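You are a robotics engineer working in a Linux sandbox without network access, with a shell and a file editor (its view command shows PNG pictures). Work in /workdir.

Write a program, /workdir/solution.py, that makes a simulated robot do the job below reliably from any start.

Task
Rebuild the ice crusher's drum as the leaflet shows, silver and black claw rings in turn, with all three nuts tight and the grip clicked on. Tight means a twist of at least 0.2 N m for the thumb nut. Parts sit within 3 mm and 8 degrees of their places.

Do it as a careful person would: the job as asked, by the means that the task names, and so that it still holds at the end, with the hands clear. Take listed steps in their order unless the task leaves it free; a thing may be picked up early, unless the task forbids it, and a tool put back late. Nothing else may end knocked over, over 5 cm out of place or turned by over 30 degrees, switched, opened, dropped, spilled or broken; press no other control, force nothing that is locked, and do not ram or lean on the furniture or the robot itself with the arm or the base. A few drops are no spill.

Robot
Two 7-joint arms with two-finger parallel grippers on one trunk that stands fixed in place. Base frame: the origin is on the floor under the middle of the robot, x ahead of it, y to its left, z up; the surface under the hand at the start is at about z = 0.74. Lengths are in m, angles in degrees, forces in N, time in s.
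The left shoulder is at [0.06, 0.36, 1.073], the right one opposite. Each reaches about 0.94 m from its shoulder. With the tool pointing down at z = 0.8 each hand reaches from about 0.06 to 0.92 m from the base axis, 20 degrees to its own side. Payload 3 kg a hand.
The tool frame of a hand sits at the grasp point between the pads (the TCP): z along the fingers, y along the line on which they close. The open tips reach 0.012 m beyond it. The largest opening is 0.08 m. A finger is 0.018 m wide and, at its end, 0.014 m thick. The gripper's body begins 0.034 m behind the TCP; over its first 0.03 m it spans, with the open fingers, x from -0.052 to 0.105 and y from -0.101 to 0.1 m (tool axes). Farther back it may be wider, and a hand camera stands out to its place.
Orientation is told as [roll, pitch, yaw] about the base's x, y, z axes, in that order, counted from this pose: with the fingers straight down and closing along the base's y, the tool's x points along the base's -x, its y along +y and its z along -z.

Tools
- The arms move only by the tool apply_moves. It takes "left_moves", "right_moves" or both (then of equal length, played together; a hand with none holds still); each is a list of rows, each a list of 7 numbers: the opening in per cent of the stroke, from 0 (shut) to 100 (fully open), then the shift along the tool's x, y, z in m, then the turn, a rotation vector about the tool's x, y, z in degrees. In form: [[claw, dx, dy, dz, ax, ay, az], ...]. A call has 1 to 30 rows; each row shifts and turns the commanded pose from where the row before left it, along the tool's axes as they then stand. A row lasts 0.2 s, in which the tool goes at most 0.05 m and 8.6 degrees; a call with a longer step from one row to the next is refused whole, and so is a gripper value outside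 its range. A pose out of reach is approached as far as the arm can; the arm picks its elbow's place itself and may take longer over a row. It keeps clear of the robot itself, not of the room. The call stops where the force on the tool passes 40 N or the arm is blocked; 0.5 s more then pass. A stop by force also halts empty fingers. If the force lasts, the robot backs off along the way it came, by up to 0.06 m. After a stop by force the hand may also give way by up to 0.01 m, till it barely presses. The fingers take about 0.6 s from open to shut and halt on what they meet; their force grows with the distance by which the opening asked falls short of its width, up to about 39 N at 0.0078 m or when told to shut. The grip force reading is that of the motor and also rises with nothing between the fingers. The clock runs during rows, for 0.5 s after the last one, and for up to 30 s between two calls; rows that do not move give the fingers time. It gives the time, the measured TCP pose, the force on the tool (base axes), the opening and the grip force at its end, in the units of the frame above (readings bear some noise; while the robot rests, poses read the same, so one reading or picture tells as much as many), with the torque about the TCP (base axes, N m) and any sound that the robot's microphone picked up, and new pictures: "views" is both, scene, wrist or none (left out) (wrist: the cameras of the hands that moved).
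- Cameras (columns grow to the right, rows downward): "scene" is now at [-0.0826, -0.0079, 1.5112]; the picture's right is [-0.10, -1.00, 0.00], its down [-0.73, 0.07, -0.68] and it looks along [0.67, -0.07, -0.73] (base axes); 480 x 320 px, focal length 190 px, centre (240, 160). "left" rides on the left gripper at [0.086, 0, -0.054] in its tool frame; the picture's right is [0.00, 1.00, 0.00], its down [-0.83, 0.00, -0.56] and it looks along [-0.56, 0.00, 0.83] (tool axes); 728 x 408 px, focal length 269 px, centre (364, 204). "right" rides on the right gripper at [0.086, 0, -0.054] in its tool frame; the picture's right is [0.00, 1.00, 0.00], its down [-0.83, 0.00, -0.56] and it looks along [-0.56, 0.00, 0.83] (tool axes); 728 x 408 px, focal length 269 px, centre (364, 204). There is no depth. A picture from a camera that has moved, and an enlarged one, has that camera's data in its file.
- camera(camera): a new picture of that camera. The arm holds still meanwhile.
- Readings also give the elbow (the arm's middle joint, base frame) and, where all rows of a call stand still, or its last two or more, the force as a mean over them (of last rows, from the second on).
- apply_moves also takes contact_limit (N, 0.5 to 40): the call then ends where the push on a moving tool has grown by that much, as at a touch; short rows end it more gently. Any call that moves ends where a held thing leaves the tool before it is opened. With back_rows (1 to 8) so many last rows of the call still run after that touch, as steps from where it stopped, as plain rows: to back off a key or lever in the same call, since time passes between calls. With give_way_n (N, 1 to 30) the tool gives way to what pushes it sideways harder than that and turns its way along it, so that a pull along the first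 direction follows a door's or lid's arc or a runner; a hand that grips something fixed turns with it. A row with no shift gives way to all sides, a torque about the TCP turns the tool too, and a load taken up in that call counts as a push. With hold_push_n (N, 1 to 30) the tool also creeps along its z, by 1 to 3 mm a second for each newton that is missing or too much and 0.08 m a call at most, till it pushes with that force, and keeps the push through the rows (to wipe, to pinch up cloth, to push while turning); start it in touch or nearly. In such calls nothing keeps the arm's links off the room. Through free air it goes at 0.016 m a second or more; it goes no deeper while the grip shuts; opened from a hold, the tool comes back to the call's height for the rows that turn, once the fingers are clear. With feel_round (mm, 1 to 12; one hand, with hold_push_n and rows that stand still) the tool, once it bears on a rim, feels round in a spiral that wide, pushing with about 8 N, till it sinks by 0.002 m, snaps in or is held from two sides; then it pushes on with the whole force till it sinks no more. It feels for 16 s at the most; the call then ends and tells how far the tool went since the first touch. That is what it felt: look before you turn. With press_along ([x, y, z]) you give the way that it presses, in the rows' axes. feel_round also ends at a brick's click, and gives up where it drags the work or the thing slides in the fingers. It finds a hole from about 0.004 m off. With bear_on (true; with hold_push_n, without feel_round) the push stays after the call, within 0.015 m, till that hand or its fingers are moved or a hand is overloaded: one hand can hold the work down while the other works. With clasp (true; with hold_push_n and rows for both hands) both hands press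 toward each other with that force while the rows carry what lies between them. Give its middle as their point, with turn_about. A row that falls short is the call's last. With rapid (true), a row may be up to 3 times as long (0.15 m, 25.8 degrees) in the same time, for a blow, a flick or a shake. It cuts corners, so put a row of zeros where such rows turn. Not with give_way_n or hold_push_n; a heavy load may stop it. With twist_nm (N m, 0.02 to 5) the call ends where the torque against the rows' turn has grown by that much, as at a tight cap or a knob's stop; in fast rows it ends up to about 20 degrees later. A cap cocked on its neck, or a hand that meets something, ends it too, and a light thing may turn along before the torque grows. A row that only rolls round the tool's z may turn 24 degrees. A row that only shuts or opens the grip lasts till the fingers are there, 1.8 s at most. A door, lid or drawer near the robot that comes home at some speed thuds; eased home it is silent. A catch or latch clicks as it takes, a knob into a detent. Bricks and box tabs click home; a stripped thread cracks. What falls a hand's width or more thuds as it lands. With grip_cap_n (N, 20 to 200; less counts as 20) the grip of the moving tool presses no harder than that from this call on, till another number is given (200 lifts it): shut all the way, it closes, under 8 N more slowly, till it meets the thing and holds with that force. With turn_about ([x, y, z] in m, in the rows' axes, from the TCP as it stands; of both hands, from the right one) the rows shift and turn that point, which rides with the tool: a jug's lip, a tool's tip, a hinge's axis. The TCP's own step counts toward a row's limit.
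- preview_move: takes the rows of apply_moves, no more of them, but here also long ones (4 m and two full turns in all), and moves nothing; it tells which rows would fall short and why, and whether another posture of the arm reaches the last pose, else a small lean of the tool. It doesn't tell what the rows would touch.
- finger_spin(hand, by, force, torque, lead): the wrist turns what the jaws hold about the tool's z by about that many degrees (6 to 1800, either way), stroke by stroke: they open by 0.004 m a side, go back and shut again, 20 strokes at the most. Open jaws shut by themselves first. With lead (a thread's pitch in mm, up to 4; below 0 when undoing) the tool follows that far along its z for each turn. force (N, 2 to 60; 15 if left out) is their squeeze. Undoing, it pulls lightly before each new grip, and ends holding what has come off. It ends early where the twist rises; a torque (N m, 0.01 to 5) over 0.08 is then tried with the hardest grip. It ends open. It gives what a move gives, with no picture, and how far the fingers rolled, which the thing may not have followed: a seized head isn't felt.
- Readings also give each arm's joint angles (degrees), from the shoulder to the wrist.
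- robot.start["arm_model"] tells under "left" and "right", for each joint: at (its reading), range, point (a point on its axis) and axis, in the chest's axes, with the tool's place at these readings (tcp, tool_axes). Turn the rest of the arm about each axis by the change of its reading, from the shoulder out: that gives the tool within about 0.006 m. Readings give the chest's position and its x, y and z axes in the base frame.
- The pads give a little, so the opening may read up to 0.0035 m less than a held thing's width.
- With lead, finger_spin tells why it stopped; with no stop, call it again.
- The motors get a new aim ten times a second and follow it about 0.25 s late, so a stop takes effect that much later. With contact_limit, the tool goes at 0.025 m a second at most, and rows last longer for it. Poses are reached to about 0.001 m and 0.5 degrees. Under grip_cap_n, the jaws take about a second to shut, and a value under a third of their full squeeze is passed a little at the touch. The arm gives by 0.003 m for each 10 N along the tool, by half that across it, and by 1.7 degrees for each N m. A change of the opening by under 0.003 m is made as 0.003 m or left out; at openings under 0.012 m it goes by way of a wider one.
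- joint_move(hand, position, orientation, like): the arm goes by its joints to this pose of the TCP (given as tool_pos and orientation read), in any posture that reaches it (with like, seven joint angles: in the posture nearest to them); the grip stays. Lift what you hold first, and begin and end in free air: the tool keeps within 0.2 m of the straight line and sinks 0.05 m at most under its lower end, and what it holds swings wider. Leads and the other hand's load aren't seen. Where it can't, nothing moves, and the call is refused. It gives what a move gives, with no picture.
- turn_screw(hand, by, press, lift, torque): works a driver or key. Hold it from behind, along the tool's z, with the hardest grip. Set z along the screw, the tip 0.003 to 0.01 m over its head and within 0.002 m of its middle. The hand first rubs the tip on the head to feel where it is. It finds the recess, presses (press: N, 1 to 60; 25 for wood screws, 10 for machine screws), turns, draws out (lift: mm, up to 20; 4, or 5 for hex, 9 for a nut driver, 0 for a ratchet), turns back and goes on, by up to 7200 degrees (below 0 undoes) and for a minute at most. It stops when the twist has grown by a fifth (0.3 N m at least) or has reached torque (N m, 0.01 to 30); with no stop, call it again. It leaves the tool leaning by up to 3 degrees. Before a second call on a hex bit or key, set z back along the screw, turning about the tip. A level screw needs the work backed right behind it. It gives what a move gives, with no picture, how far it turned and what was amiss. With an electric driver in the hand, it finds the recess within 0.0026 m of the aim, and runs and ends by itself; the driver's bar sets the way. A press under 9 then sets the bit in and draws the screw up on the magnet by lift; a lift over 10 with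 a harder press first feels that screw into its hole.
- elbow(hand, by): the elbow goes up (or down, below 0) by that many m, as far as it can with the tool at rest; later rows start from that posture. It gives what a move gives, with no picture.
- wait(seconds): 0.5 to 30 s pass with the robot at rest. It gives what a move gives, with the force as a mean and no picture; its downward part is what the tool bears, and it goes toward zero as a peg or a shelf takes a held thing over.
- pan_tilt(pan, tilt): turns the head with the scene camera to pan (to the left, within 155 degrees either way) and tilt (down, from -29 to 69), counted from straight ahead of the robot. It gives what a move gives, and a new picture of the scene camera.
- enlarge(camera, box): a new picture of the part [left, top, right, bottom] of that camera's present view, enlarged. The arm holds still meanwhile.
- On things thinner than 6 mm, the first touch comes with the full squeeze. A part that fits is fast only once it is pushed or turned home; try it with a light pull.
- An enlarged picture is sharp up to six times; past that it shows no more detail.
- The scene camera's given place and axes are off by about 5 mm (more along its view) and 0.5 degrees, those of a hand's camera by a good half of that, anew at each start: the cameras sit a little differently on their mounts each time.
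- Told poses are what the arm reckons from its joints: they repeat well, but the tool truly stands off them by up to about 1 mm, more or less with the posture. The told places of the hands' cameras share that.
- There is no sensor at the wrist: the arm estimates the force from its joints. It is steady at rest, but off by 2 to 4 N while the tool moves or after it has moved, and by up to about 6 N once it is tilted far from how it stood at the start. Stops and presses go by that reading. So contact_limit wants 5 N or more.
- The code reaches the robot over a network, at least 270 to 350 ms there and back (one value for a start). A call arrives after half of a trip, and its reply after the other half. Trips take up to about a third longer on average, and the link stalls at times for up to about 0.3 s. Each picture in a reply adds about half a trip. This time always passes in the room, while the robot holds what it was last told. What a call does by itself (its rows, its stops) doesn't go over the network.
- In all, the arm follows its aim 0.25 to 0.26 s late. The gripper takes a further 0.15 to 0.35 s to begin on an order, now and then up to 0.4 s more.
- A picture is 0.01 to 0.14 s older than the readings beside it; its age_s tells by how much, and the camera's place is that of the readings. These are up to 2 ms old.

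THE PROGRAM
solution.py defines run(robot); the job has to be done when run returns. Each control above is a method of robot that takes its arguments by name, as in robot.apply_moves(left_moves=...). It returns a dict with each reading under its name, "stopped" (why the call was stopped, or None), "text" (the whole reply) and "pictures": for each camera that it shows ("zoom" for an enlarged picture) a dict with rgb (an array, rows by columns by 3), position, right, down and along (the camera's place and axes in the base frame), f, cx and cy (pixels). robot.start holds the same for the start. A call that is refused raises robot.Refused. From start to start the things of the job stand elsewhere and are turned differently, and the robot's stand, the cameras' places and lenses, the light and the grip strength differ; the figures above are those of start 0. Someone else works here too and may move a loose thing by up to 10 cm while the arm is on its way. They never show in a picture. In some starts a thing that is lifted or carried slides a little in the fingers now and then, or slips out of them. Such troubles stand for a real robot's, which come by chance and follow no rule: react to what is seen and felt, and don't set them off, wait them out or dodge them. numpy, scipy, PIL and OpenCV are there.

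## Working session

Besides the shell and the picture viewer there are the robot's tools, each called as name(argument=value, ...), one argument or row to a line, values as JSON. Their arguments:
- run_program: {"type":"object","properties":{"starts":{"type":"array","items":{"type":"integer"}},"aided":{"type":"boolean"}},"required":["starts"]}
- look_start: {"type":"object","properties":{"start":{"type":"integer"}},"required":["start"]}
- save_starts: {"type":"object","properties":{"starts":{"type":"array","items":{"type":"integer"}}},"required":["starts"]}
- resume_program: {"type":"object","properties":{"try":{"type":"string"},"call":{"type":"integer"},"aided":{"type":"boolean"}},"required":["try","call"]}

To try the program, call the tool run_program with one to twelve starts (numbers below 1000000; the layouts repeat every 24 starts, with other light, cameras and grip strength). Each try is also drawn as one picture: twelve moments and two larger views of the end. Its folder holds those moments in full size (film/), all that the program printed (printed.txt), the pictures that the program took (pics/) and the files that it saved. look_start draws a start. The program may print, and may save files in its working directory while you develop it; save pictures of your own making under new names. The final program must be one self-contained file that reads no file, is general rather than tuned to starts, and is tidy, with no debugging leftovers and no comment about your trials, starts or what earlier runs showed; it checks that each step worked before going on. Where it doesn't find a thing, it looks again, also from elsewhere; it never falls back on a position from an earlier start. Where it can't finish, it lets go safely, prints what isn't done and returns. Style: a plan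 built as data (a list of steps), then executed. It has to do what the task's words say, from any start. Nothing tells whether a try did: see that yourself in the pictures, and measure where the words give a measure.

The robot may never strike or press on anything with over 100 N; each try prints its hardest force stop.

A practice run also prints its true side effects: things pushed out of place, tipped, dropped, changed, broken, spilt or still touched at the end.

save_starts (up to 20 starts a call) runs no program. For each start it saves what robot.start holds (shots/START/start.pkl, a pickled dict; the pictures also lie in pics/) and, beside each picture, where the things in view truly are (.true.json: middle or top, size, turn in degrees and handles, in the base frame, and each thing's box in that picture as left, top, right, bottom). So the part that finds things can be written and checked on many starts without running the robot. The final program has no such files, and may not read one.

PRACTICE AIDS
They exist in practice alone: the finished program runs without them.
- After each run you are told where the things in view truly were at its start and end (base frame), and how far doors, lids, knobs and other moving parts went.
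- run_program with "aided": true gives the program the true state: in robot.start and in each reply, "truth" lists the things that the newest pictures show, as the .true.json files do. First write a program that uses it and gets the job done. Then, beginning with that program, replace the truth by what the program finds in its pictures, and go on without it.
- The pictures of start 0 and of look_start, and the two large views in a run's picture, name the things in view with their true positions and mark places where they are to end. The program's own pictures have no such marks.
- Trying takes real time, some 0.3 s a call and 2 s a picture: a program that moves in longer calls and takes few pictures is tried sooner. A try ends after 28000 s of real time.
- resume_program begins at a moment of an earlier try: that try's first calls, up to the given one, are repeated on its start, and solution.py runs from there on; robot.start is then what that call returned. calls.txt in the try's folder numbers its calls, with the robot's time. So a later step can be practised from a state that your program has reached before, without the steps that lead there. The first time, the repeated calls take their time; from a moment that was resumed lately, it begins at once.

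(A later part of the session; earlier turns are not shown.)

```bash
cd /workdir && sed -n 95,370p src_bak_020/g_job.py; cat dev/trace.py; cat dev/mk.sh dev/rs.sh dev/e3.py dev/full.py dev/p.sh
```

```text
                if hand.calibrate():
                    break
            else:
                raise Trouble(f"the {hand.side} camera does not show its fingers")

    def built(self):
        return [Part(STAND, self.base)] + [Part(step.kind, self.base @ step.seat, step.shape) for step in self.done]

    def blocks(self, but=None):
        return [(part.shape, part.pose) for part in self.built() if part.kind is not but]

    def survey(self):
        """Look the table over, each time from other places; find the base, the loose parts, the mat and the clutter."""
        back, aside = ((0.0, 0.0), (0.03, -0.05), (0.06, 0.06))[self.surveys % 3]
        self.surveys += 1
        rows = []
        for hand in self.hands:
            for x, lean, order in ((0.44, 20, -1), (0.64, 15, 1)):
                rows.append([])
                for y in (0.10, 0.17, 0.24, 0.31)[::order]:
                    tool = upright((0, 0, 0), lean=(0, lean, 0))
                    eye = np.array([x - back, (y + aside) * hand.sign, 1.08])
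                    self.go(hand, shift(*(eye - (tool @ CAMERA_IN_TOOL)[:3, 3])) @ tool, STROKE)
                    rows[-1].append(hand.look(blocks=self.blocks() if self.done else []))
        views, to_do = [view for row in rows for view in row], PLAN[len(self.done):]
        wanted = {} if self.done else {STAND: 1}
        for kind in (PLATE, CRANK, COMB, RING, NUT, GRIP, BUSH):
            wanted[kind] = sum(step.kind is kind for step in to_do)
        found = find_parts(views, wanted, self.built() if self.done else [])
        rings = sorted((part for part in found if part.kind is RING), key=lambda ring: ring.darkest)
        for rank, ring in enumerate(rings):
            ring.dye(rank < sum(step.shape is BLACK for step in to_do) if len(rings) == wanted[RING] else ring.darkest < -1.6)
        self.loose = [part for part in found if part.kind is not STAND]
        self.base = next((part.pose for part in found if part.kind is STAND), self.base)
        self.mat = find_mat(views)
        if self.base is None or not len(self.mat):
            raise Trouble("the base is not to be seen")
        self.clutter = find_clutter([pair for row in rows for pair in zip(row, row[1:])], self.loose + self.built(), self.mat)

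    def inspect(self, hand, part):
        """Measure a loose part from near by."""
        view = hand.look_at(part.shape, part.pose, 0.012, self.blocks())
        fit = best_lie(part.shape, [part.pose @ twin for twin in part.kind.twins], [view], (9, 9, 0), (2.5, 1.5, 0.7, 0.4))
        if fit.score < 0.4:
            raise Trouble(f"the {part.kind.name} is not where it was seen")
        part.pose = fit.pose

    def in_hand(self, hand, shape, held, blocks=()):
        """The pose, in the tool's frame, of the part that was last known to be held so."""
        view = hand.look_at(shape, hand.pose @ held, 0.008, blocks)
        fit = Fit(shape, view.tool @ held, [view], spread(2, 4))
        if fit.score < 0.6:
            starts = [view.tool @ turn("y", a) @ held @ turn("z", b) for a in (0, -10, 10, -20, 20) for b in (0, -10, 10)]
            fits = [Fit(shape, aligned(shape, T, [view], (6, 6, 6)), [view], spread(3, 6), most=200) for T in starts]
            fit = max(fit, *fits, key=lambda f: f.score)
        if fit.score < 0.3:
            raise Trouble("the part is not to be seen in the hand")
        return inv(view.tool) @ fit.pose

    def find_seat(self, step, hand, blocks=()):
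        """Measure the step's post as this hand sees it from where it is; returns the pose of the seat on it."""
        low = 0.014 * sum(done.kind is RING for done in self.done) - 0.014
        around = put(self.base, [(x, y, z) for x in (-0.03, 0.07) for y in (-0.045, 0.045) for z in (low, 0.14)])
        view = hand.look(around, [*self.blocks(but=STAND), *blocks])
        fit = Fit(BASE, aligned(BASE, self.base, [view], (4, 4, 0), step=0.5), [view], spread(2, 0.25, 0.7, 1.0), (1.5, 0.7, 0.4))
        if fit.score > 0.35:
            self.base = levelled(BASE, fit.pose)
        if step.kind is not GRIP:
            return (fit.pose if fit.score > 0.35 else self.base) @ step.seat
        view = hand.look_at(CRANK.shape, self.base @ CRANK_SEAT, 0.008, [*self.blocks(but=CRANK), *blocks])
        fit = max((Fit(CRANK.shape, self.base @ CRANK_SEAT @ turn("z", a), [view], spread(1, 1, 3), (2, 1, 0.5))
                   for a in range(-6, 7, 2)), key=lambda f: f.score)
        if fit.score < 0.35:
            raise Trouble("the crank's pin is not to be seen")
        return fit.pose @ inv(CRANK_SEAT) @ step.seat

    def on_post(self, step, hand, seat, least):
        """Where the step's part is seen on its post, with at least this score; None if it isn't there."""
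        shape, doubt = step.shape, spread(0.5, 1, 3, 2)
        for span in (0.004, step.tip - step.seat[2, 3] + 0.004):
            corners = put(seat, shape.corners(0.008))
            view = hand.look(np.vstack([corners, corners + span * UP]), self.blocks())
            fit = max((Fit(shape, shift(z=rise) @ seat, [view], doubt, (2, 1, 0.5), most=250) for rise in np.arange(0, span, 0.003)),
                      key=lambda f: f.score)
            if fit.score > 0.55:
                break
        return fit.pose if fit.score > least else None


# ---------------------------------------------------------------- taking hold

class Handler(Bench):
    """Picks parts up, passes them from hand to hand and sets them down."""

    def hazards(self, part):
        """What the hand has to keep off while it takes this part, the two tall sorts first."""
        near = lambda points, reach: points[np.linalg.norm(points[:, :2] - part.middle[:2], axis=1) < reach]
        table = np.stack(np.meshgrid(*[np.arange(-0.16, 0.16, 0.006)] * 2, [0]), -1).reshape(-1, 3) + (*part.middle[:2], TABLE)
        ground = np.vstack([table, near(self.mat, 0.06), near(self.mat[::11], 0.16)])
        foot = part.points()[:, 2].min()
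        ground[:, 2] += np.clip(wrap(foot - TABLE, MAT), -2 * MM, 2 * MM)
        others = np.vstack([np.zeros((0, 3))] + [p.points()[::3] for p in self.loose if p is not part])
        built = np.vstack([p.points()[::3] for p in self.built()])
        nest = put(self.base, [(x, y, -0.004) for x in np.arange(-0.066, 0.082, 0.004) for y in np.arange(-0.06, 0.061, 0.004)])
        clutter = near(self.clutter, 0.2)
        low = clutter[:, 2] < TABLE + 0.04
        return [(near(np.vstack([built, nest]), 0.25), {6: 0.4, 1: 10.0}), (clutter[~low], {16: 0.25, 6: 0.8, 0: 3.0}),
                (ground, {1.5: 3.0}), (part.points(), {1.5: 1.0}), (near(others, 0.2), {4: 0.6, 0: 1.0}), (clutter[low], {5: 0.3})]

    def seated(self, step, hand, held, near):
        """The tool's pose with the part on its seat, turned as its symmetry allows to suit the wrist."""
        tools = [self.base @ step.seat @ turn("z", a) @ inv(held) for a in np.arange(0, 360, max(step.kind.period, 15))]
        return min(tools, key=lambda T: hand.effort(T) + abs(hand.unwound(T) - hand.unwound(near)) / 1000)

    def release_height(self, tool, opening):
        """How far above this pose the hand has to stay to keep off what is built."""
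        points = np.vstack([part.points()[::2] for part in self.built()])
        points, low, high = points[points[:, 2] > tool[2, 3] - 0.06], -0.2 * MM, 0.16
        while high - low > 0.2 * MM:
            rise = (low + high) / 2
            free = clearance(shift(z=rise) @ tool, opening, points[points[:, 2] > tool[2, 3] + rise - 0.06], 0.1) > 1.2 * MM
            low, high = (low, rise) if free else (rise, high)
        return max(high, 0.0)

    def way_home(self, step, hand, grasp, near):
        """The tool's poses over the post and at its lowest; none if this grasp can't bring the part far enough."""
        seat, height = self.seated(step, hand, inv(grasp.tool), near), step.seat[2, 3]
        rise = self.release_height(seat, grasp.width + 0.006)
        if rise > (0.5 * MM if step.finish == "screw" else step.threaded - height):
            return []
        return [shift(z=HOVER - height) @ seat, shift(z=rise) @ seat]

    def partner(self, step, taker, held, width):
        """A grasp with which the taker gets a part that the other hand holds so, and can bring it home; or None."""
        giver = put(inv(held), hand_points(width + 0.008))
        hazards = [(giver, {2.5: 4.0, 12: 0.1}), (Part(step.kind, LEVEL_POSE, step.shape).points(), {1.5: 1.0})]
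        options = [(grasp.cost + grasp.lean / 30, grasp) for grasp in GRASPS[step.shape] if grasp.lean <= step.most_lean]
        for cost, grasp in cheapest(options, lambda grasp: crowding(grasp.tool, grasp.width + 0.010, hazards)):
            if cost > 6:
                return None
            if self.way_home(step, taker, grasp, taker.aim):
                return grasp

    @staticmethod
    def offered(step, held):
        """A nut goes on either way up, so the side that faces away from the hand counts as its top."""
        return held @ about(NUT.shape.middle, UPSIDE_DOWN) if step.kind is NUT and held[2, 2] < 0 else held

    def choose(self, step, parts):
        """The part, hand, grasp and opening that serve best; the grasp may be one that needs the other hand afterwards."""
        options, hazards, costs = [], {part: self.hazards(part) for part in parts}, {}
        for part in parts:
            for grasp in GRASPS[step.shape]:
                tool = part.pose @ grasp.tool
                tilt = angle(tool[:3, 2], -UP)
                if tilt < 48:
                    cost = grasp.cost + tilt / 25 + (4 if grasp.lean > step.most_lean else min(grasp.lean, 30) / 30)
                    options += [(cost + extra + 4 * max(0, -hand.sign * tool[1, 3]) + hand.strain(tool) ** 4, part, hand, grasp,
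                                 min(STROKE, grasp.width + play))
                                for hand in self.hands if hand.strain(tool) < 0.95 for play, extra in ((0.012, 0), (0.007, 0.4))]

        def once(key, work, *arguments):
            if key not in costs:
                costs[key] = work(*arguments)
            return costs[key]

        def squeeze(part, grasp, opening):
            tool = part.pose @ grasp.tool
            above = [shift(z=z) @ tool @ shift(z=-STAND_OFF) for z in (0.0, 0.04, 0.08)]
            cost = crowding(tool, opening, hazards[part])
            return cost if cost > 30 else max(cost, *(crowding(T, max(opening, 0.045), hazards[part][:2]) for T in above))

        def surcharge(part, hand, grasp, opening):
            cost = once((part, id(grasp), opening), squeeze, part, grasp, opening)
            if grasp.lean > step.most_lean or step.finish == "aside" or cost > 30:
                return cost
            seat = self.seated(step, hand, inv(grasp.tool), part.pose @ grasp.tool)
            if step.seat[2, 3] + LONGEST_SLIDE < step.threaded:
                cost += once(id(grasp), self.release_height, seat, grasp.width + 0.006) > LONGEST_SLIDE
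            return cost + 2 * hand.strain(seat) ** 6

        previews = 0
        for cost, part, hand, grasp, opening in cheapest(options, surcharge):
            if cost > 30 or previews > 80:
                break
            tool, held, serves, home = part.pose @ grasp.tool, self.offered(step, inv(grasp.tool)), True, []
            if grasp.lean > step.most_lean:
                serves = once(tuple(held[:3, 2:].round(4).flat), self.partner, step, self.other(hand), held, grasp.width)
            elif step.finish != "aside":
                serves = home = self.way_home(step, hand, grasp, tool)
            if serves:
                self.park(self.other(hand))
                previews += 1
                if hand.reaches(raised(tool @ shift(z=-STAND_OFF)), tool, raised(tool), *home):
                    return part, hand, grasp, opening
        raise Trouble(f"there is no way to take the {step.kind.name}")

    def grip(self, hand, tool, grasp, opening):
        """Bring the open fingers round a part and shut them; backs off again where that fails."""
        hand.move(tool @ shift(z=-0.04), opening=opening, settle=1)
        for _ in range(2):
            if hand.move(tool, contact_limit=8, step=0.01, settle=1) is None:
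                break
        if apart(hand.pose, tool)[0] > 3 * MM or abs(hand.jaws(0) - grasp.width) > 4.5 * MM:
            hand.jaws(opening)
            hand.move(tool @ shift(z=-STAND_OFF), step=0.02)
            raise Trouble("the fingers did not get hold of the part")

    def pick(self, step, parts):
        """Take one of the parts. Returns the hand, and the part's pose in its tool frame once it is held fit to go on."""
        if not parts:
            raise Trouble(f"no {step.kind.name} for it is to be seen")
        for _ in range(3):
            part, hand, grasp, opening = self.choose(step, parts)
            planned = part.pose @ grasp.tool
            self.go(hand, planned @ shift(z=-STAND_OFF), max(opening, 0.045))
            self.inspect(hand, part)
            tool, parts = part.pose @ grasp.tool, [part]
            if apart(tool, planned)[0] < 0.008 and apart(tool, planned)[1] < 7:
                break
        self.grip(hand, tool, grasp, opening)
        held = inv(hand.pose) @ part.pose
        back = 0.03 if part in self.loose else 0.0
        self.loose = [other for other in self.loose if other is not part]
        hand.move(shift(z=0.01) @ tool, shift(z=0.02) @ tool @ shift(z=-back), step=0.02)
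        if not hand.holding:
            raise Trouble(f"the {step.kind.name} has left the fingers")
        return (hand, held) if grasp.lean <= step.most_lean else self.hand_over(step, hand, held)

    def hand_over(self, step, giver, held):
        """Pass the part to the other hand, which takes it the right way up. Returns that hand and its hold."""
        taker = self.other(giver)
        self.travel(giver, raised(giver.aim))
        held = self.offered(step, self.in_hand(giver, step.shape, held, self.blocks()))
        grasp = self.partner(step, taker, held, giver.width)
        if grasp is None:
            raise Trouble("the other hand cannot get at the part")
        across = Rotation.align_vectors([(0, giver.sign, 0)], [grasp.tool[:3, 2] - held[2, :3]])[0].as_matrix()
        places = [shift(*MEETING_PLACE) @ turn("y", a) @ pose(across) @ shift(*-grasp.tool[:3, 3]) for a in range(0, 360, 15)]
        for place in sorted(places, key=lambda T: giver.effort(T @ inv(held)) ** 2 + taker.effort(T @ grasp.tool) ** 2)[:8]:
            ready = place @ grasp.tool @ shift(z=-STAND_OFF)
            aside = shift(y=0.1 * taker.sign) @ ready
            if giver.reaches(raised(giver.aim, place @ inv(held)), place @ inv(held)):
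                self.travel(giver, place @ inv(held))
                if taker.reaches(aside, ready, place @ grasp.tool):
                    break
        else:
            raise Trouble("the hands cannot meet")
        self.travel(taker, aside, max(grasp.width + 0.010, 0.045))
        held = self.in_hand(giver, step.shape, held)
        taker.move(giver.pose @ held @ grasp.tool @ shift(z=-STAND_OFF), settle=1)
        told = giver.pose @ held
        seen = taker.pose @ self.in_hand(taker, step.shape, inv(taker.pose) @ told, giver.fingers())
        part = nudged(told, 0.5 * gap(seen, told) * (1, 1, 1, 0, 0, 0)) if apart(seen, told)[0] < 4 * MM else told
        self.grip(taker, part @ grasp.tool, grasp, grasp.width + 0.010)
        giver.jaws(giver.width + 0.008)
        giver.move(giver.aim @ shift(z=-0.08), step=0.02)
        giver.move(shift(y=0.06 * giver.sign) @ giver.aim)
        return taker, inv(taker.pose) @ part

    def set_down(self, hand):
        """Put what the hand holds on a free place of the mat. Returns the tool's pose at letting go."""
        drum = [Part(step.kind, self.base @ step.seat) for step in PLAN]
        things = np.vstack([part.points()[::3] for part in self.loose + drum] + [self.clutter])
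        spots, on_mat = self.mat[::7, :2], cKDTree(self.mat[:, :2])
        off_edge = np.max([on_mat.query(spots + side)[0] for side in ngon(0.05, 8)], axis=0)
        room = np.minimum(cKDTree(things[:, :2]).query(spots)[0], 0.15) - 3 * off_edge
        x, y = spots[(room - 0.05 * np.linalg.norm(spots - (0.58, 0.15 * hand.sign), axis=1)).argmax()]
        self.go(hand, upright((x, y, TABLE + MAT + 0.07)))
        hand.move(upright((x, y, TABLE + MAT + 0.012)), contact_limit=7, step=0.003)
        tool = hand.pose
        hand.jaws(hand.width + 0.012)
        hand.move(shift(z=STAND_OFF) @ tool, step=0.02, settle=1)
        return tool

    def make_room(self, step):

# ---- tracing (dev only)
_log=[]; _Fit=Fit; _fits=[]
class Fit(_Fit):
    def __init__(s,*a,**k):
        super().__init__(*a,**k); _fits.append(s); del _fits[:-120]
def _now(job): return max(h.reply['time_s'] for h in job.hands)
def _wrap(cls,name,after):
    f=getattr(cls,name)
    def g(self,*a,**k):
        del _fits[:]
        try: r=f(self,*a,**k)
        except Trouble as t:
            if name in ('inspect','in_hand'): after(self,None,*a,**k)
            raise
        after(self,r,*a,**k); return r
    setattr(cls,name,g)
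def _best(T=None):
    c=[f for f in _fits if T is not None and np.allclose(f.pose,T)]
    return c[-1] if c else max(_fits,key=lambda f:f.score)
def _snapfit(n,f): snap(n,f.views[0],[(f.shape,f.pose)])
def _ins(j,r,hand,part,*a):
    f=_best(part.pose); _snapfit('inspect',f); print('  inspect %.2f'%f.score,show(f.pose),'shade %.2f'%part.shade(f.views[0]) if part.kind is RING else '')
def _inh(j,r,hand,shape,held,*a):
    f=_best(); _snapfit('inhand',f); print('  inhand %.2f'%f.score,show(inv(f.views[0].tool@held)@f.pose),'w %.1f'%(hand.width*1000))
def _fb(j,r,step,hand,*a):
    for sh in (BASE,CRANK.shape):
        c=[f for f in _fits if f.shape is sh]
        if c: f=max(c,key=lambda f:f.score); _snapfit('base',f); print('  base %.2f'%f.score,show(f.pose))
def _ck(j,r,step,hand,seat,*a):
    f=_best(r); _snapfit('check',f); print('  check %.2f'%f.score,show(inv(seat)@f.pose))
def _po(j,r,step,hand,*a): print('  on post at %.1f'%((step.seat[2,3]+(inv(r[0])@r[1])[2,3])*1000))
def _pa(j,r,step,*a):
    pass
def tell(j,c):
    part,hand,g=c[:3]; T=c.tool; sp,ln=spin_and_lean(T)
    return ' '.join(map(str,(hand.side,c.onward,'at',np.round(T[:3,3]*1000),'spin %.0f'%sp,np.round(ln[:2]),'in part',np.round(g.tool[:3,3]*1000),'lean',g.lean,'skew',c.skew,'w %.0f open %.0f'%(g.width*1000,c.opening*1000),'crowd %.1f'%crowding(T,c.opening,j.hazards(part)))))
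def _ch(j,r,step,*a,**k): print('%.0fs %s:'%(_now(j),step.name),tell(j,r) if r else 'NO CHOICE')
def _sv(j,r,*a,**k):
    print('survey %.0fs'%_now(j),show(j.base),' '.join('%s%s:%d'%(p.kind.name[:4],'S' if p.shape is SILVER else '',p.merit*100) for p in j.loose))
    im=np.full((640,1200,3),255,np.uint8); px=lambda p:(int((0.6-p[1])*1000),int((1.0-p[0])*1000))
    for p in j.mat: cv2.circle(im,px(p),1,(255,230,210),-1)
    for p in j.clutter[np.argsort(j.clutter[:,2])]: cv2.circle(im,px(p),3,cv2.applyColorMap(np.uint8([[min(255,(p[2]-0.74)*1500)]]),cv2.COLORMAP_TURBO)[0,0].tolist(),-1)
    for q in j.loose+j.built():
        for p in q.points(): cv2.circle(im,px(p),1,(150,150,150) if q.shape is SILVER else (0,0,0),-1)
    _n[0]+=1; cv2.imwrite('d%03d_map.jpg'%_n[0],im)
def _cal(h,r): f=_best(); _snapfit('pads',f); print('mount',h.side,show(h.mount),'%.2f'%f.score)
for n,a in (('inspect',_ins),('in_hand',_inh),('find_seat',_fb),('on_post',_ck),('put_on',_po),('partner',_pa),('choose',_ch),('survey',_sv)): _wrap(next(c for c in Job.__mro__ if n in vars(c)),n,a)
_wrap(Hand,'calibrate',_cal)
_calls=[0]; _read=Hand.read
def _rd(h,reply):
    _read(h,reply)
    if reply.get('stopped') and 'fingers rolled' not in reply['text'] or 'thud' in reply['text'] or 'heard' in reply['text'] or 'crack' in reply['text']:
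        print('   !',h.side[0],'%.0fs'%reply['time_s'],h.pose[:3,3]*1000,'F',h.force,'w %.1f'%(h.width*1000),' '.join(extra(reply))[:260])
    return reply
Hand.read=_rd
_fp=find_parts
def find_parts(views,*a,**k):
    _n[0]+=1; pickle.dump([(v.rgb,v.camera,v.told,v.f,v.centre) for v in views],open('d%03d_views.pkl'%_n[0],'wb')); return _fp(views,*a,**k)
def save_state(j,tag):
    S=dict(surveys=j.surveys,base=j.base,done=len(j.done),mat=j.mat.astype(np.float32),clutter=j.clutter.astype(np.float32),loose=[(p.kind.name,p.pose,p.shape is SILVER) for p in j.loose],
      hands=[{k:v for k,v in vars(h).items() if k not in('robot','reply')} for h in j.hands],t=_now(j))
    pickle.dump(S,open('state_%s.pkl'%tag,'wb'))
def load_state(robot,S):
    j=Job.__new__(Job); j.hands=[]; j.surveys=S.get('surveys',1); j.misses=[]; KN={s.kind.name:s.kind for s in PLAN}
    for d in S['hands']:
        h=Hand.__new__(Hand); h.clicked=False; h.load=h.base=None; vars(h).update(d); h.robot=robot; h.rest=upright((0.40, 0.42 * h.sign, 1.03)); h.reply={'time_s':S['t']}; j.hands.append(h)
    j.base,j.done,j.mat,j.clutter,j.loose=S['base'],PLAN[:S['done']],S['mat'].astype(float),S['clutter'].astype(float),[]
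    for n,T,sv in S['loose']:
        p=Part(KN[n],T); p.shape=SILVER if sv else p.shape; j.loose.append(p)
    return j
_mv=Hand.move
def _move(h,*goals,**k):
    r=_mv(h,*goals,**k)
    if r=='it fell short': print('   ! short',h.side[0],'%.0fs'%h.reply['time_s'],show(h.pose@DOWN),'goal',show(goals[-1]@DOWN),h.joints,' '.join(extra(h.reply))[:400])
    return r
Hand.move=_move
_push=Hand.push
def _pu(h,n,*a,**k):
    z=h.pose[:3,3]*1000; _push(h,n,*a,**k); print('   push',n,k,z,'->',h.pose[:3,3]*1000,h.force,' '.join(extra(h.reply))[:200])
Hand.push=_pu
_spin=Hand.spin
def _sp(h,*a):
    r=_spin(h,*a); print('   spin %.0fs'%h.reply['time_s'],h.pose[:3,3]*1000,h.reply[h.side+'_torque'],' '.join(extra(h.reply))[:200]); return r
Hand.spin=_sp
_do=Job.do
def _d(j,step): _do(j,step); save_state(j,'%02d'%len(j.done))
Job.do=_d
import warnings; warnings.simplefilter('ignore')
#!/bin/bash
# dev build: sources + tracing + experiment; optional 2nd arg = state pickle to embed as STATE
cd /workdir; cat src/a_geom.py src/b_vision.py src/c_parts.py src/d_hand.py src/e_find.py src/f_grasp.py src/g_job.py dev/dbg.py dev/trace.py > solution.py
if [ -n "$2" ]; then python3 -c "
import base64,zlib,sys
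print('import base64,zlib\nSTATE=pickle.loads(zlib.decompress(base64.b64decode(%r)))'%base64.b64encode(zlib.compress(open('$2','rb').read())))" >> solution.py; fi
cat dev/$1 >> solution.py; python3 -c "import solution"
#!/bin/bash
# rs.sh exp.py RUN TAG : build for a resume and tell the call number
cd /workdir; d=$(ls -d runs/$(printf %03d $2)_start${4:-*} | head -1); dev/mk.sh $1 $d/state_$3.pkl
python3 - <<P
import pickle
t=pickle.load(open('$d/state_$3.pkl','rb'))['t']
L=[l.split() for l in open('$d/calls.txt') if l[0].isdigit()]
k=min(range(len(L)),key=lambda i:abs(float(L[i][1])-t))
while k+1<len(L) and L[k+1][3] in('enlarge','camera'): k+=1
print('$d',t,L[k])
P
def run(robot):
    job=load_state(robot,STATE)
    try:
        for step in PLAN[len(job.done):]: job.do(step)
    except Trouble as t: print('STOPPED',t)
    job.let_go()


def run(robot):
    job = Job(robot)
    try:
        job.calibrate()
        for step in PLAN:
            job.do(step)
        print("The drum is rebuilt.")
    except (Trouble, robot.Refused) as trouble:
        print(f"Stopped: {trouble}. Not done: {', '.join(step.name for step in PLAN[len(job.done):])}.")
    job.let_go()
#!/bin/bash
# p.sh RUN START : compact print of a run's log
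sed -e 's/stopped in row [0-9]* ([a-z]* hand): the force on the tool changed by as much as was asked; the commanded pose now lies on the row.s line, as far along as the tool got/TOUCH/' -e 's/  */ /g' /workdir/runs/$(printf %03d $1)_start$2/printed.txt | cut -c1-${3:-220}
```

```bash
cd /workdir && sed -n 368,420p src_bak_020/g_job.py; cat dev/dbg.py dev/off.py dev/t28.py; ls dev runs; diff src_bak_020/d_hand.py src/d_hand.py
```

```text
        return tool

    def make_room(self, step):
        """Move those parts away that the hand could not get at under this step's part."""
        roof = cKDTree(Part(step.kind, self.base @ step.seat).points()[:, :2])
        for part in [p for p in self.loose if p.kind is not step.kind and roof.query(p.middle[:2])[0] < 0.11]:
            hand, held = self.pick(step._replace(kind=part.kind, shape=part.shape, finish="aside"), [part])
            part.pose = levelled(part.shape, self.set_down(hand) @ held)
            self.inspect(hand, part)
            self.loose.append(part)

    def let_go(self):
        """Get both hands empty and out of the way."""
        for hand in sorted(self.hands, key=lambda h: h.holding):
            if not hand.holding and not hand.parked:
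                hand.move(hand.aim @ shift(z=-0.05), step=0.02)
            for _ in range(3):
                try:
                    if hand.holding:
                        self.set_down(hand)
                    self.park(hand)
                    break
                except Trouble:
                    hand.move(raised(hand.aim))
                    hand.lift_elbow()


# ---------------------------------------------------------------- putting in place

class Job(Handler):
    """Carries out the steps of the plan."""

    @staticmethod
    def lean_on(hand, seat):
        hand.push(10)

    @staticmethod
    def wiggle(hand, seat):
        hand.push(8, *(about(seat[:3, 3], turn("z", a)) @ hand.aim for a in (4, -4, 0)), twist_nm=0.4)

    @staticmethod
    def feel(hand, seat):
        hand.push(10, feel_round=2)

    def put_on(self, step, hand, held):
        """Thread the held part on its post and lower it as far as the hand can go. Returns its seat and its pose."""
        bottom = step.seat[2, 3] + step.shape.low[2]
        for _ in range(3):
            tool = self.seated(step, hand, held, hand.pose)
            self.go(hand, shift(z=HOVER - bottom) @ tool)
            held = self.in_hand(hand, step.shape, held, self.blocks())
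            seat = self.find_seat(step, hand, [(step.shape, hand.pose @ held)])
            spin = heading((inv(seat) @ tool @ held)[:3, 0])

import pickle, time
np.set_printoptions(precision=2, suppress=True, linewidth=170)
def show(T): return np.r_[T[:3,3]*1000, Rotation.from_matrix(T[:3,:3]).as_euler('xyz',degrees=True)]
def overlay(view, items, up=1, blocks=()):
    im=cv2.resize(view.rgb[:,:,::-1],None,fx=up,fy=up,interpolation=cv2.INTER_CUBIC)
    for shape,T in items:
        e=Edges(shape,T,view,0.0004,blocks,most=600); m=e.misses(T)[0]
        for p,k in zip(e.pixels,m):
            cv2.circle(im,tuple(np.round(((p+0.5)*up-0.5)*16).astype(int)),12,(0,255,0) if abs(k)<max(1,0.00022*e.scale) else (0,0,255),-1,cv2.LINE_AA,4)
    return im
_n=[0]
def snap(name, view, items=(), blocks=()):
    _n[0]+=1; cv2.imwrite('d%03d_%s.jpg'%(_n[0],name), overlay(view, items, 1, blocks))
def extra(r):
    return [l for l in r['text'].split('\n') if not l.startswith(('stops so far','left_','right_','chest','head','time_s','left joints','right joints'))]
def state(h, tag=''):
    print(tag, h.reply['time_s'], show(h.pose@DOWN), 'F', h.force, 'T', h.reply[h.side+'_torque'], 'w %.1f'%(h.width*1000), h.reply[h.side+'_finger_force'], extra(h.reply))
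def corners(shape,T,pad=0.004):
    lo,hi=shape.low-pad,shape.high+pad
    return put(T,[[x,y,z] for x in (lo[0],hi[0]) for y in (lo[1],hi[1]) for z in (lo[2],hi[2])])
def calib_pads(h):
    h.jaws(0.048); P=pads_shape(h.width); v=h.look(put(h.pose,[[0,-.045,0.02],[0,.045,-0.015]])); v.blocks=h.fingers(FINGER_STEM,v.tool)
    T=v.tool@PADS_IN_TOOL; best=None
    for d in [(0,0,0)]+[(x,y,z) for x in(-3,3) for y in(-3,3) for z in(-3,3)]:
        f=Fit(P,nudged(T,np.r_[np.array(d)*MM,0,0,0]),[v],spread(4,0.3),prior=T,most=200)
        if best is None or f.score>best.score: best=f
    h.mount=inv(v.told)@T@inv(best.pose)@v.told
    print('mount',h.side,show(h.mount),best.score); snap('pads',v,[(P,best.pose)])
import sys,glob
sys.path.insert(0,'/workdir/dev')
src=''.join(open(f'/workdir/{f}.py').read() for f in 'src/a_geom src/b_vision src/c_parts src/d_hand src/e_find src/f_grasp src/g_job dev/dbg dev/trace'.split())
open('/tmp/off_src.py','w').write(src); exec(compile(src,'/tmp/off_src.py','exec'))
from mont import mont
def JOB(run,tag,start='*'): return load_state(None,pickle.load(open(glob.glob(f'/workdir/runs/{run:03d}_start{start}/state_{tag}.pkl')[0],'rb')))
# offline plan through a layout
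from off import *
import time,sys
def LAY(s): return load_state(None,pickle.load(open(f'/workdir/dev/lay/{s}/state_00.pkl','rb')))
if __name__=='__main__':
  for s in sys.argv[1:]:
    j=LAY(s); print('=====',s,np.round(j.base[:3,3]*1000))
    for step in PLAN:
        t=time.time(); parts=[p for p in j.loose if p.shape is step.shape]
        r=next(j.choices(step,parts),None); t=time.time()-t
        if r is None:
            print(step.name,'NONE %.0fs'%t,np.round(parts[0].middle*1000)); j.loose.remove(parts[0])
        else:
            if r[0]>3 or t>10: print(step.name,'cost %.1f %.0fs'%(r[0],t),tell(j,r[1]))
            j.loose.remove(r[1].part)
        if r is None or r[0]>6:
            k=LAY(s); p=parts[0] if r is None else r[1].part; p=next(q for q in k.loose if np.allclose(q.pose,p.pose))
            r=next(k.choices(step,[p],{'aside':0}),None); print('     early:',r and '%.1f '%r[0]+tell(k,r[1]))
        j.done.append(step)
dev:
base.py
base0.pkl
base1.pkl
base2.pkl
black_p.pkl
bush_p.pkl
comb_p.pkl
crank_p.pkl
dbg.py
e1.py
e2.py
e3.py
e4.py
e5.py
e6.py
e7.py
e8.py
e9.py
found0.pkl
found1.pkl
found10.pkl
found11.pkl
found2.pkl
found3.pkl
found4.pkl
found5.pkl
found6.pkl
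found7.pkl
found8.pkl
found9.pkl
full.py
grip_p.pkl
lay
leaf.png
lib.py
lib2.py
m.png
m1.png
m2.png
mk.sh
mont.py
mounts.pkl
nut_p.pkl
off.py
p.sh
plate_p.pkl
rect.py
rs.sh
silver_p.pkl
sv.py
sv2.py
t1.py
t10.py
t11.py
t12.py
t13.py
t14.py
t15.py
t16.py
t2.py
t20.py
t21.py
t22.py
t23.py
t24.py
t25.py
t26.py
t27.py
t28.py
t29.py
t3.py
t4.py
t5.py
t6.py
t7.py
t8.py
t9.py
tr.py
trace.py

runs:
002_start1
003_start0
004_start0
005_start0
006_start0
007_start0
008_start0
009_start0
009_start1
009_start10
009_start11
009_start2
009_start3
009_start4
009_start5
009_start6
009_start7
009_start8
009_start9
010_start4
011_start4
012_start4
013_start4
014_start4
015_start4
016_start4
017_start4
018_start4
019_start4
020_start0
020_start1
020_start2
020_start3
020_start5
020_start6
020_start7
020_start8
021_start5
022_start5
023_start0
023_start2
023_start5
023_start7
024_start10
024_start11
024_start9
40c40
< def clearance(tool, opening, points, sweep=0.0):
---
> def clearance(tool, opening, points, sweep=0.0, far=0.02):
43,49c43,48
<     low = low - (0, 0, sweep)
<     local = put(inv(tool), points)
<     local = local[(np.abs(local - (0.026, 0, -0.1)) < (0.11, 0.135, 0.14 + sweep)).all(1)]
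<     if not len(local):
<         return 0.03
<     beyond = np.maximum(low - local[:, None], local[:, None] - high)
<     return min(0.03, (np.linalg.norm(np.maximum(beyond, 0), axis=2) + np.minimum(beyond.max(2), 0)).min())
---
>     low, local, room = low - (0, 0, sweep), put(inv(tool), points), far
>     for group in (slice(0, len(BODY)), slice(len(BODY), None)):
>         near = local[((local > low[group].min(0) - far) & (local < high[group].max(0) + far)).all(1), None]
>         beyond = np.maximum(low[group] - near, near - high[group])
>         room = (np.linalg.norm(np.maximum(beyond, 0), axis=2) + np.minimum(beyond.max(2), 0)).min(initial=room)
>     return room
70a70
>         self.load = self.base = None    # the held part, in the tool's frame; the base as this hand sees it
103a104,107
>     def stretch(self, T):
>         """How near the end of the arm's reach this pose is: 0 well within it, 1 at the end."""
>         return max(0.0, np.linalg.norm(put(T, (0, 0, -0.21)) - self.shoulder) - 0.77) / 0.038
> 
105c109
<         """How hard this pose is on the arm: near the wrist's stop, or pointing back or upward."""
---
>         """How hard this pose is on the arm: near the wrist's stop, stretched, or pointing back or upward."""
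107c111,112
<         return self.strain(T) ** 2 + (np.linalg.norm(level) - level @ outward) / 2 + 2 * max(0.0, T[2, 2])
---
>         backward = (np.linalg.norm(level) - level @ outward) / 2 + 2 * max(0.0, T[2, 2])
>         return self.strain(T) ** 2 + self.stretch(T) ** 2 + backward
168,171c173
<         """Turn the nut between the fingers along its thread.
< 
<         Returns the twist that ended it (0 for none) and how far the fingers rolled without the nut sinking."""
<         height = self.pose[2, 3]
---
>         """Turn the nut between the fingers along its thread; tells whether the twist ended that."""
176,182c178
<         stopped = reply["stopped"] or ""
<         slip = re.search(r"at about ([0-9.]+) N m", stopped)
<         if stopped and not slip and "twist" not in stopped and degrees > 0:
<             raise Trouble(stopped)
<         rolled = re.search(r"fingers rolled: -?([0-9.]+)", reply["text"])
<         idle = (float(rolled[1]) if rolled else 0.0) - (height - self.pose[2, 3]) / pitch * 360
<         return float(slip[1]) if slip else torque if stopped else 0.0, idle
---
>         return bool(re.search("twist|too hard", reply["stopped"] or ""))
```

```bash
cd /workdir && ls runs/020_start0 | head -5; for s in 0 ; do dev/p.sh 20 $s 250 | tail -75; done
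```

```text
calls.txt
d001_pads.jpg
d002_pads.jpg
d003_views.pkl
d004_map.jpg
1205s second rod nut: right at [ 601.51 -149.99 767. ] spin 68 [-0.06 0.18] in part [ 0. 0. 14.] lean 0 open 39 crowd 0.0
 inspect 0.73 [ 601.26 -151.52 751.41 -0.66 0.21 -11.04] 
 inhand 0.78 [ 1.2 2.23 0.55 0.43 -0.41 -1.54] w 26.0
 base 0.71 [706.93 -37.25 765.06 -0.21 -0.08 -90.19]
 ! r 1232s [676.4 -85.5 883.5] F [2.3 0.6 0.8] w 26.0 TOUCH
 push 10 {} [676.4 -85.5 883.5] -> [676.4 -84.5 880.1] [-1.3 0.3 10.1] 
 ! r 1235s [676.4 -84.5 880. ] F [ 1.9 -0.7 0.9] w 26.0 TOUCH
 on post at 101.4
 spin 1300s [677.2 -82.6 876.9] [0.06, 0.3, -0.11] fingers rolled: 1060.0 strokes: 7
 spin 1362s [677.2 -82.5 874.3] [-0.11, 0.09, -0.24] fingers rolled: 910.0 strokes: 6
 spin 1386s [677.2 -83. 874.6] [-0.05, 0.1, -0.17] fingers rolled: 32.0 strokes: 2 stopped: the twist at the wrist rose to the torque asked for
 spin 1418s [677.5 -82.5 874.6] [0.12, 0.19, -0.25] fingers rolled: 270.0 strokes: 4 stopped: it turns too hard, or the strokes slip, at about 0.57 N m
 check 0.72 [-0.35 0.13 -0.53 0.45 -0.06 1.45]
1426s crank: left at [621.47 72.64 765.98] spin -71 [-0.06 0.05] in part [ 0.85 3.19 12. ] lean 90 open 34 crowd 0.0
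 inspect 0.70 [617.77 83.65 761.83 89.59 -8.25 19.06] 
 ! l 1435s [622. 72.3 768.2] F [-1.5 -0.7 1.3] w 34.1 TOUCH
 ! l 1436s [622.4 72.6 768.2] F [-1.4 -0.5 1. ] w 34.4 TOUCH
crank: the fingers did not get hold of the part
 base 0.81 [707.11 -36.61 765.76 0.02 0.13 -90.77]
 check 0.14 [ 0.33 0.11 6.39 -0.06 0.34 1.18]
survey 1493s [707.09 -36.75 765.75 0. 0. -90.77] nut:15 cran:9 grip:0
1526s crank: left at [628.39 57.38 766.62] spin -71 [2.98 4.17] in part [-1.29 -4.83 12. ] lean 90 open 34 crowd 0.0
 inspect 0.71 [617.63 83.98 762.92 89.92 20.47 19.02] 
1530s crank: left at [627.77 56.81 770.42] spin -71 [-1.86 5.15] in part [-1.94 7.24 29. ] lean 90 open 34 crowd 0.0
 inspect 0.70 [617.61 83.9 762.05 89.77 23.08 18.99] 
 ! l 1550s [606.1 164.2 770.2] F [-2.5 -1.4 -0.9] w 20.8 TOUCH
 inspect 0.74 [576.03 164.8 762.81 89.96 17.49 90.18] 
1558s crank: right at [542.27 17.95 765.82] spin -30 [-0.16 -0.05] in part [ 0. 0. 14.] lean 0 open 36 crowd 0.0
 inspect 0.86 [540.05 18.77 752.27 -0.14 0.16 149.55] 
 inhand 0.80 [ 0.71 -0.38 0.4 -0.04 -0.01 0.38] w 22.6
 base 0.76 [707.33 -37.8 765.61 -0.05 -0.16 -90.69]
 on post at 108.7
 check 0.52 [ 0.48 -0.72 0.92 -0.48 -0.03 0.03]
1586s thumb nut: right at [ 456.74 -121.2 754.27] spin 70 [0.02 0.11] in part [ 0. 0. 14.] lean 0 open 39 crowd 0.0
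 inspect 0.70 [ 456.11 -122.4 739.9 -0.4 0.46 7.19] 
 inhand 0.82 [ 1.14 1.58 0.73 0.27 -0.19 1.25] w 26.0
 base 0.68 [706.9 -37.37 765.8 -0.14 -0.02 -90.61]
 ! r 1608s [706.9 -39.4 916.9] F [1.6 0.7 0.4] w 26.0 TOUCH
 push 10 {} [706.9 -39.4 916.9] -> [707.2 -37.7 912.1] [3.3 4.1 4.1] 
 ! r 1611s [707.2 -37.7 912.1] F [2.8 1.8 1.9] w 26.0 TOUCH
 on post at 132.7
 spin 1676s [707.9 -35.4 909.1] [0.11, 0.13, -0.16] fingers rolled: 1060.0 strokes: 7
 spin 1738s [707.7 -35.6 906.1] [-0.2, 0.09, -0.15] fingers rolled: 900.0 strokes: 6
 spin 1764s [707.9 -35.8 905.2] [-0.06, 0.21, -0.04] fingers rolled: 136.0 strokes: 3 stopped: the twist at the wrist rose to the torque asked for
 spin 1807s [708.2 -35. 905.3] [0.02, -0.07, -0.12] fingers rolled: 450.0 strokes: 4
 check 0.74 [ 0.06 -0.2 -0.84 -0.08 -0.4 -0.23]
1815s grip: left at [588.02 165.06 767.81] spin 0 [-2.49 -0.05] in part [-1.29 4.83 12. ] lean 90 open 34 crowd 0.0
 inspect 0.64 [576.53 165.09 762.21 89.51 24.59 90.18] 
1819s grip: left at [603.53 164.59 769.63] spin -0 [ 5.4 -15.43] in part [-3.62 6.27 27.06] lean 105 open 34 crowd 0.0
 inspect 0.73 [576.99 165.01 762.02 89.53 19.92 90.01] 
 ! l 1847s [602.9 162.6 772.1] F [-1.7 -1.1 0.6] w 33.8 TOUCH
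 ! l 1848s [603. 162.5 772.1] F [-1.9 -1.1 -0.3] w 33.8 TOUCH
grip: the fingers did not get hold of the part
 base 0.56 [707.94 -36.98 766.21 0.25 -0.13 -90.25]
 base 0.72 [707.31 -36.39 873.39 -0.91 0.67 -91.12]
 check 0.12 [-0.15 -0.11 0.83 0.34 -0.77 0.51]
survey 1899s [707.67 -36.83 766.22 0. 0. -90.25] grip:2
1933s grip: left at [589.2 164.24 767.25] spin -0 [5.51 0.76] in part [ 1.29 -4.83 12. ] lean 90 open 29 crowd 0.0
 inspect 0.64 [576.81 165.05 761.61 -89.44 6.35 -89.49] 
1937s grip: left at [603.8 164.46 769.07] spin -0 [ 6.33 -15.54] in part [-0. -7.24 27.06] lean 105 open 34 crowd 0.0
 inspect 0.76 [576.85 165. 762.04 -89.58 15.19 -89.78] 
1957s grip: left at [588.83 165.01 765.42] spin 0 [ 0.19 -0.4 ] in part [-0.85 -3.19 12. ] lean 90 open 34 crowd 0.0
 inspect 0.62 [576.46 164.89 762.06 -89.52 14.48 -89.28] 
 inhand 0.71 [-0.22 -0.48 0.87 -1.09 0.25 1.02] w 20.8
 inhand 0.80 [-0.21 -0.49 -0.72 0.83 -0.54 0.25] w 20.8
 inhand 0.86 [ 0.06 -0.06 0.34 -0.15 0.68 1.13] w 44.6
 inhand 0.73 [-0.02 -0.11 0.32 -0.2 0.55 -0.64] w 20.5
 base 0.76 [706.55 -37.06 766.65 -0.11 0.04 -90.57]
 base 0.82 [707.14 -37.32 873.59 -0.38 0.1 -91.54]
 ! r 2020s [709.8 43.7 919.3] F [0.6 0.2 2.8] w 20.5 TOUCH
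 on post at 118.8
 ! r 2030s [710.3 42.7 937.3] F [0.8 2.8 2. ] w 0.0 TOUCH
 ! r 2033s [710.4 42.8 936. ] F [3.2 1.6 2.4] w 0.0 heard: snap TOUCH
 check 0.83 [-0.08 0.44 -0.13 0.23 -0.1 0.83]
The drum is rebuilt.
```

```bash
cd /workdir && cat dev/e9.py; for s in 1 2 3 5 6 7 8; do echo == $s; dev/p.sh 20 $s 200 | grep -E "spin|nut" | tail -12; done | cut -c1-230 | head -70
```

```text
def run(robot):
    job=Job(robot); out={}
    for hand in job.hands:
        job.go(hand, upright((0.45, 0.22 * hand.sign, 1.0), lean=(0, 20, 0)))
        hand.calibrate(); f=_best(); v=f.views[0]
        out[hand.side]=dict(mount=hand.mount,width=hand.width,pads=(v.rgb,v.told,v.f,v.centre,f.pose),views=[])
    job.survey(); out['base']=job.base
    for hand in job.hands:
        at=put(job.base,(0.02,0,HOVER+0.02))
        middle=heading(at-hand.shoulder)-45*hand.sign
        for d in (135,90,45,0,-45,-90,-135):
            try: job.go(hand,upright(at,middle+d*hand.sign),0.05)
            except Trouble as t: print(t); continue
            around = put(job.base, [(x, y, z) for x in (-0.06, 0.075) for y in (-0.055, 0.055) for z in (-0.014, 0.14)])
            v=hand.look(around)
            f=Fit(BASE, aligned(BASE, job.base, [v], (4, 4, 0), step=0.5), [v], spread(3, 1.5, 1.5, 3), (1.5, 0.7, 0.4))
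            _snapfit('base',f); print(hand.side,d,'%.2f'%f.score,show(f.pose),put(f.pose,(0,0,0.1375))*1000,hand.joints)
            out[hand.side]['views'].append((v.rgb,v.told,v.f,v.centre,hand.width))
    pickle.dump(out,open('cal.pkl','wb'))
    job.let_go()
== 1
== 2
1202s crank: left at [726.97 170.28 767.26] spin 176 [-26.77 -26.31] in part [-4.59 4.59 32.75] lean 60 open 29 crowd 15.2
survey 1284s [707.59 64.12 766. 0. 0. -89.9 ] cran:18 grip:9 nut:-1
1318s crank: left at [726.52 169.54 767.23] spin 174 [-22.59 -26.52] in part [ 0. 6.5 32.75] lean 60 open 29 crowd 20.4
survey 1396s [708.18 63.79 765.02 0. 0. -90. ] cran:25 nut:5 grip:3
1430s crank: left at [727.2 170.78 765.26] spin 174 [-28.6 -25.13] in part [-4.59 4.59 32.75] lean 60 open 29 crowd 20.1
survey 1517s [708.32 63.83 765.28 0. 0. -90.12] cran:13 grip:9 nut:-13
1550s crank: left at [726.73 170.03 768.05] spin 175 [-25.34 -26.46] in part [ 0. 6.5 32.75] lean 60 open 29 crowd 16.0
survey 1637s [708.3 63.79 765.58 0. 0. -90.09] cran:26 grip:10 nut:-1
1671s crank: left at [726.63 169.53 768.01] spin 174 [-22.17 -26.43] in part [ 0. 6.5 32.75] lean 60 open 29 crowd 25.4
survey 1762s [708.28 63.73 765.51 0. 0. -90.1 ] cran:28 nut:0 grip:0
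1795s crank: left at [730.8 171.23 767.07] spin -11 [-32.33 6.15] in part [-1.94 7.24 29. ] lean 90 open 29 crowd 21.6
Stopped: the crank could not be put in place. Not done: crank, thumb nut, grip.
== 3
 spin 1394s [679. -31.7 873.9] [-0.02, -0.17, -0.09] fingers rolled: 115.0 strokes: 5 stopped: the twist at the wrist rose to the torque asked for
 spin 1429s [679.2 -31. 873.4] [-0.04, -0.13, 0.06] fingers rolled: 450.0 strokes: 4
survey 1503s [709.05 16.06 765.13 0. 0. -90.21] nut:31 cran:21 grip:-7
survey 1582s [708.79 15.74 765.21 0. 0. -90.23] cran:18 nut:18 grip:5
survey 1664s [708.87 16.01 765.31 0. 0. -90.3 ] nut:30 cran:19 grip:0
survey 1746s [709.08 15.99 765.38 0. 0. -90.3 ] nut:25 cran:23
1780s crank: left at [621.95 128.73 765.29] spin 158 [ 0.48 -0.16] in part [ 0. 0. 14.] lean 0 open 36 crowd 0.0
1816s thumb nut: right at [ 460.05 -148.4 752.88] spin 72 [0.04 0.12] in part [ 0. 0. 14.] lean 0 open 39 crowd 0.0
 spin 1920s [708.9 16. 907.5] [0.2, -0.01, 0.02] fingers rolled: 1050.0 strokes: 7
 spin 1983s [709. 15.5 903.9] [-0.24, -0.29, 0.08] fingers rolled: 900.0 strokes: 6
 spin 2008s [709.2 15.6 903. ] [-0.12, -0.05, 0.04] fingers rolled: 135.0 strokes: 3 stopped: the twist at the wrist rose to the torque asked for
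 spin 2052s [708.9 14.4 903.2] [0.14, 0.0, 0.16] fingers rolled: 450.0 strokes: 4
== 5
602s comb 6: right at [501.71 -55.22 752.26] spin -168 [0.11 0.13] in part [ 0. 0. 12.] lean 0 open 80 crowd 9.5
survey 683s [709.22 66.17 765.36 0. 0. -89.62] top :40 bush:31 nut:23 cran:17 grip:10 comb:3 nut:1 nut:-19
683s comb 6: right at [499.69 -55.86 753.98] spin -168 [ 3.2 -14.58] in part [-1.81 0. 13.76] lean 15 open 80 crowd 7.5
survey 798s [709.29 66.2 765.19 0. 0. -89.62] bush:43 top :35 nut:14 comb:13 cran:12 nut:9 grip:5 nut:3
798s comb 6: right at [501.85 -55.3 751.95] spin -168 [ 0.24 -0.13] in part [ 0. 0. 12.] lean 0 open 80 crowd 9.2
survey 920s [709.12 65.98 765.36 0. 0. -89.66] top :37 nut:37 bush:27 cran:27 comb:14 grip:12 nut:4 nut:-14
920s comb 6: right at [501.86 -55.33 751.88] spin -168 [0.02 0.04] in part [ 0. 0. 12.] lean 0 open 80 crowd 10.3
survey 1040s [708.93 65.95 765.65 0. 0. -89.61] top :39 bush:24 nut:20 cran:16 nut:8 grip:7 comb:5 nut:-18
1040s comb 6: right at [499.69 -55.77 754.17] spin -168 [ 3.15 -14.51] in part [-1.81 0. 13.76] lean 15 open 80 crowd 5.1
survey 1165s [708.98 66. 765.41 0. 0. -89.58] top :36 bush:35 cran:14 nut:13 comb:13 nut:6 grip:3 nut:-1
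1198s comb 6: right at [495. -22.06 753.63] spin 102 [-43.85 -9.27] in part [ 0. 33.72 13.72] lean 45 open 23 crowd 13.8
Stopped: the comb 6 could not be put in place. Not done: comb 6, top plate, bush, first rod nut, second rod nut, crank, thumb nut, grip.
== 6
== 7
== 8
 spin 1218s [ 677. -133. 871.7] [0.06, -0.12, 0.01] fingers rolled: 900.0 strokes: 6
 spin 1254s [ 677. -132.5 871.7] [-0.01, -0.01, -0.2] fingers rolled: 184.0 strokes: 4 stopped: the twist at the wrist rose to the torque asked for
 spin 1284s [ 676.3 -132.5 870.2] [0.08, -0.1, 0.03] fingers rolled: 188.0 strokes: 4 stopped: the twist at the wrist rose to the torque asked for
1286s crank: right at [556.61 -86.27 767.44] spin 59 [0.6 0.4] in part [ 0. 0. 14.] lean 0 open 36 crowd 0.0
1309s thumb nut: right at [ 477.77 -148.46 755.81] spin -7 [-0.12 -0.08] in part [ 0. 0. 14.] lean 0 open 34 crowd 0.1
 spin 1398s [707.6 -84.8 910.4] [0.05, -0.12, -0.09] fingers rolled: 1050.0 strokes: 7
 spin 1463s [707.8 -84.8 905.6] [0.05, 0.06, 0.06] fingers rolled: 900.0 strokes: 6
 spin 1508s [707.5 -85.2 904.8] [0.0, -0.03, -0.2] fingers rolled: 364.0 strokes: 5 stopped: the twist at the wrist rose to the torque asked for
 spin 1543s [707.5 -84.8 905.1] [-0.1, -0.1, -0.18] fingers rolled: 450.0 strokes: 4
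thumb nut: it is not on its seat
 spin 1574s [707.1 -84.7 904.4] [-0.06, 0.24, -0.16] fingers rolled: 1.0 strokes: 2 stopped: the twist at the wrist rose to the torque asked for
 spin 1619s [707.7 -84.9 904.9] [-0.05, -0.09, -0.2] fingers rolled: 450.0 strokes: 4
```

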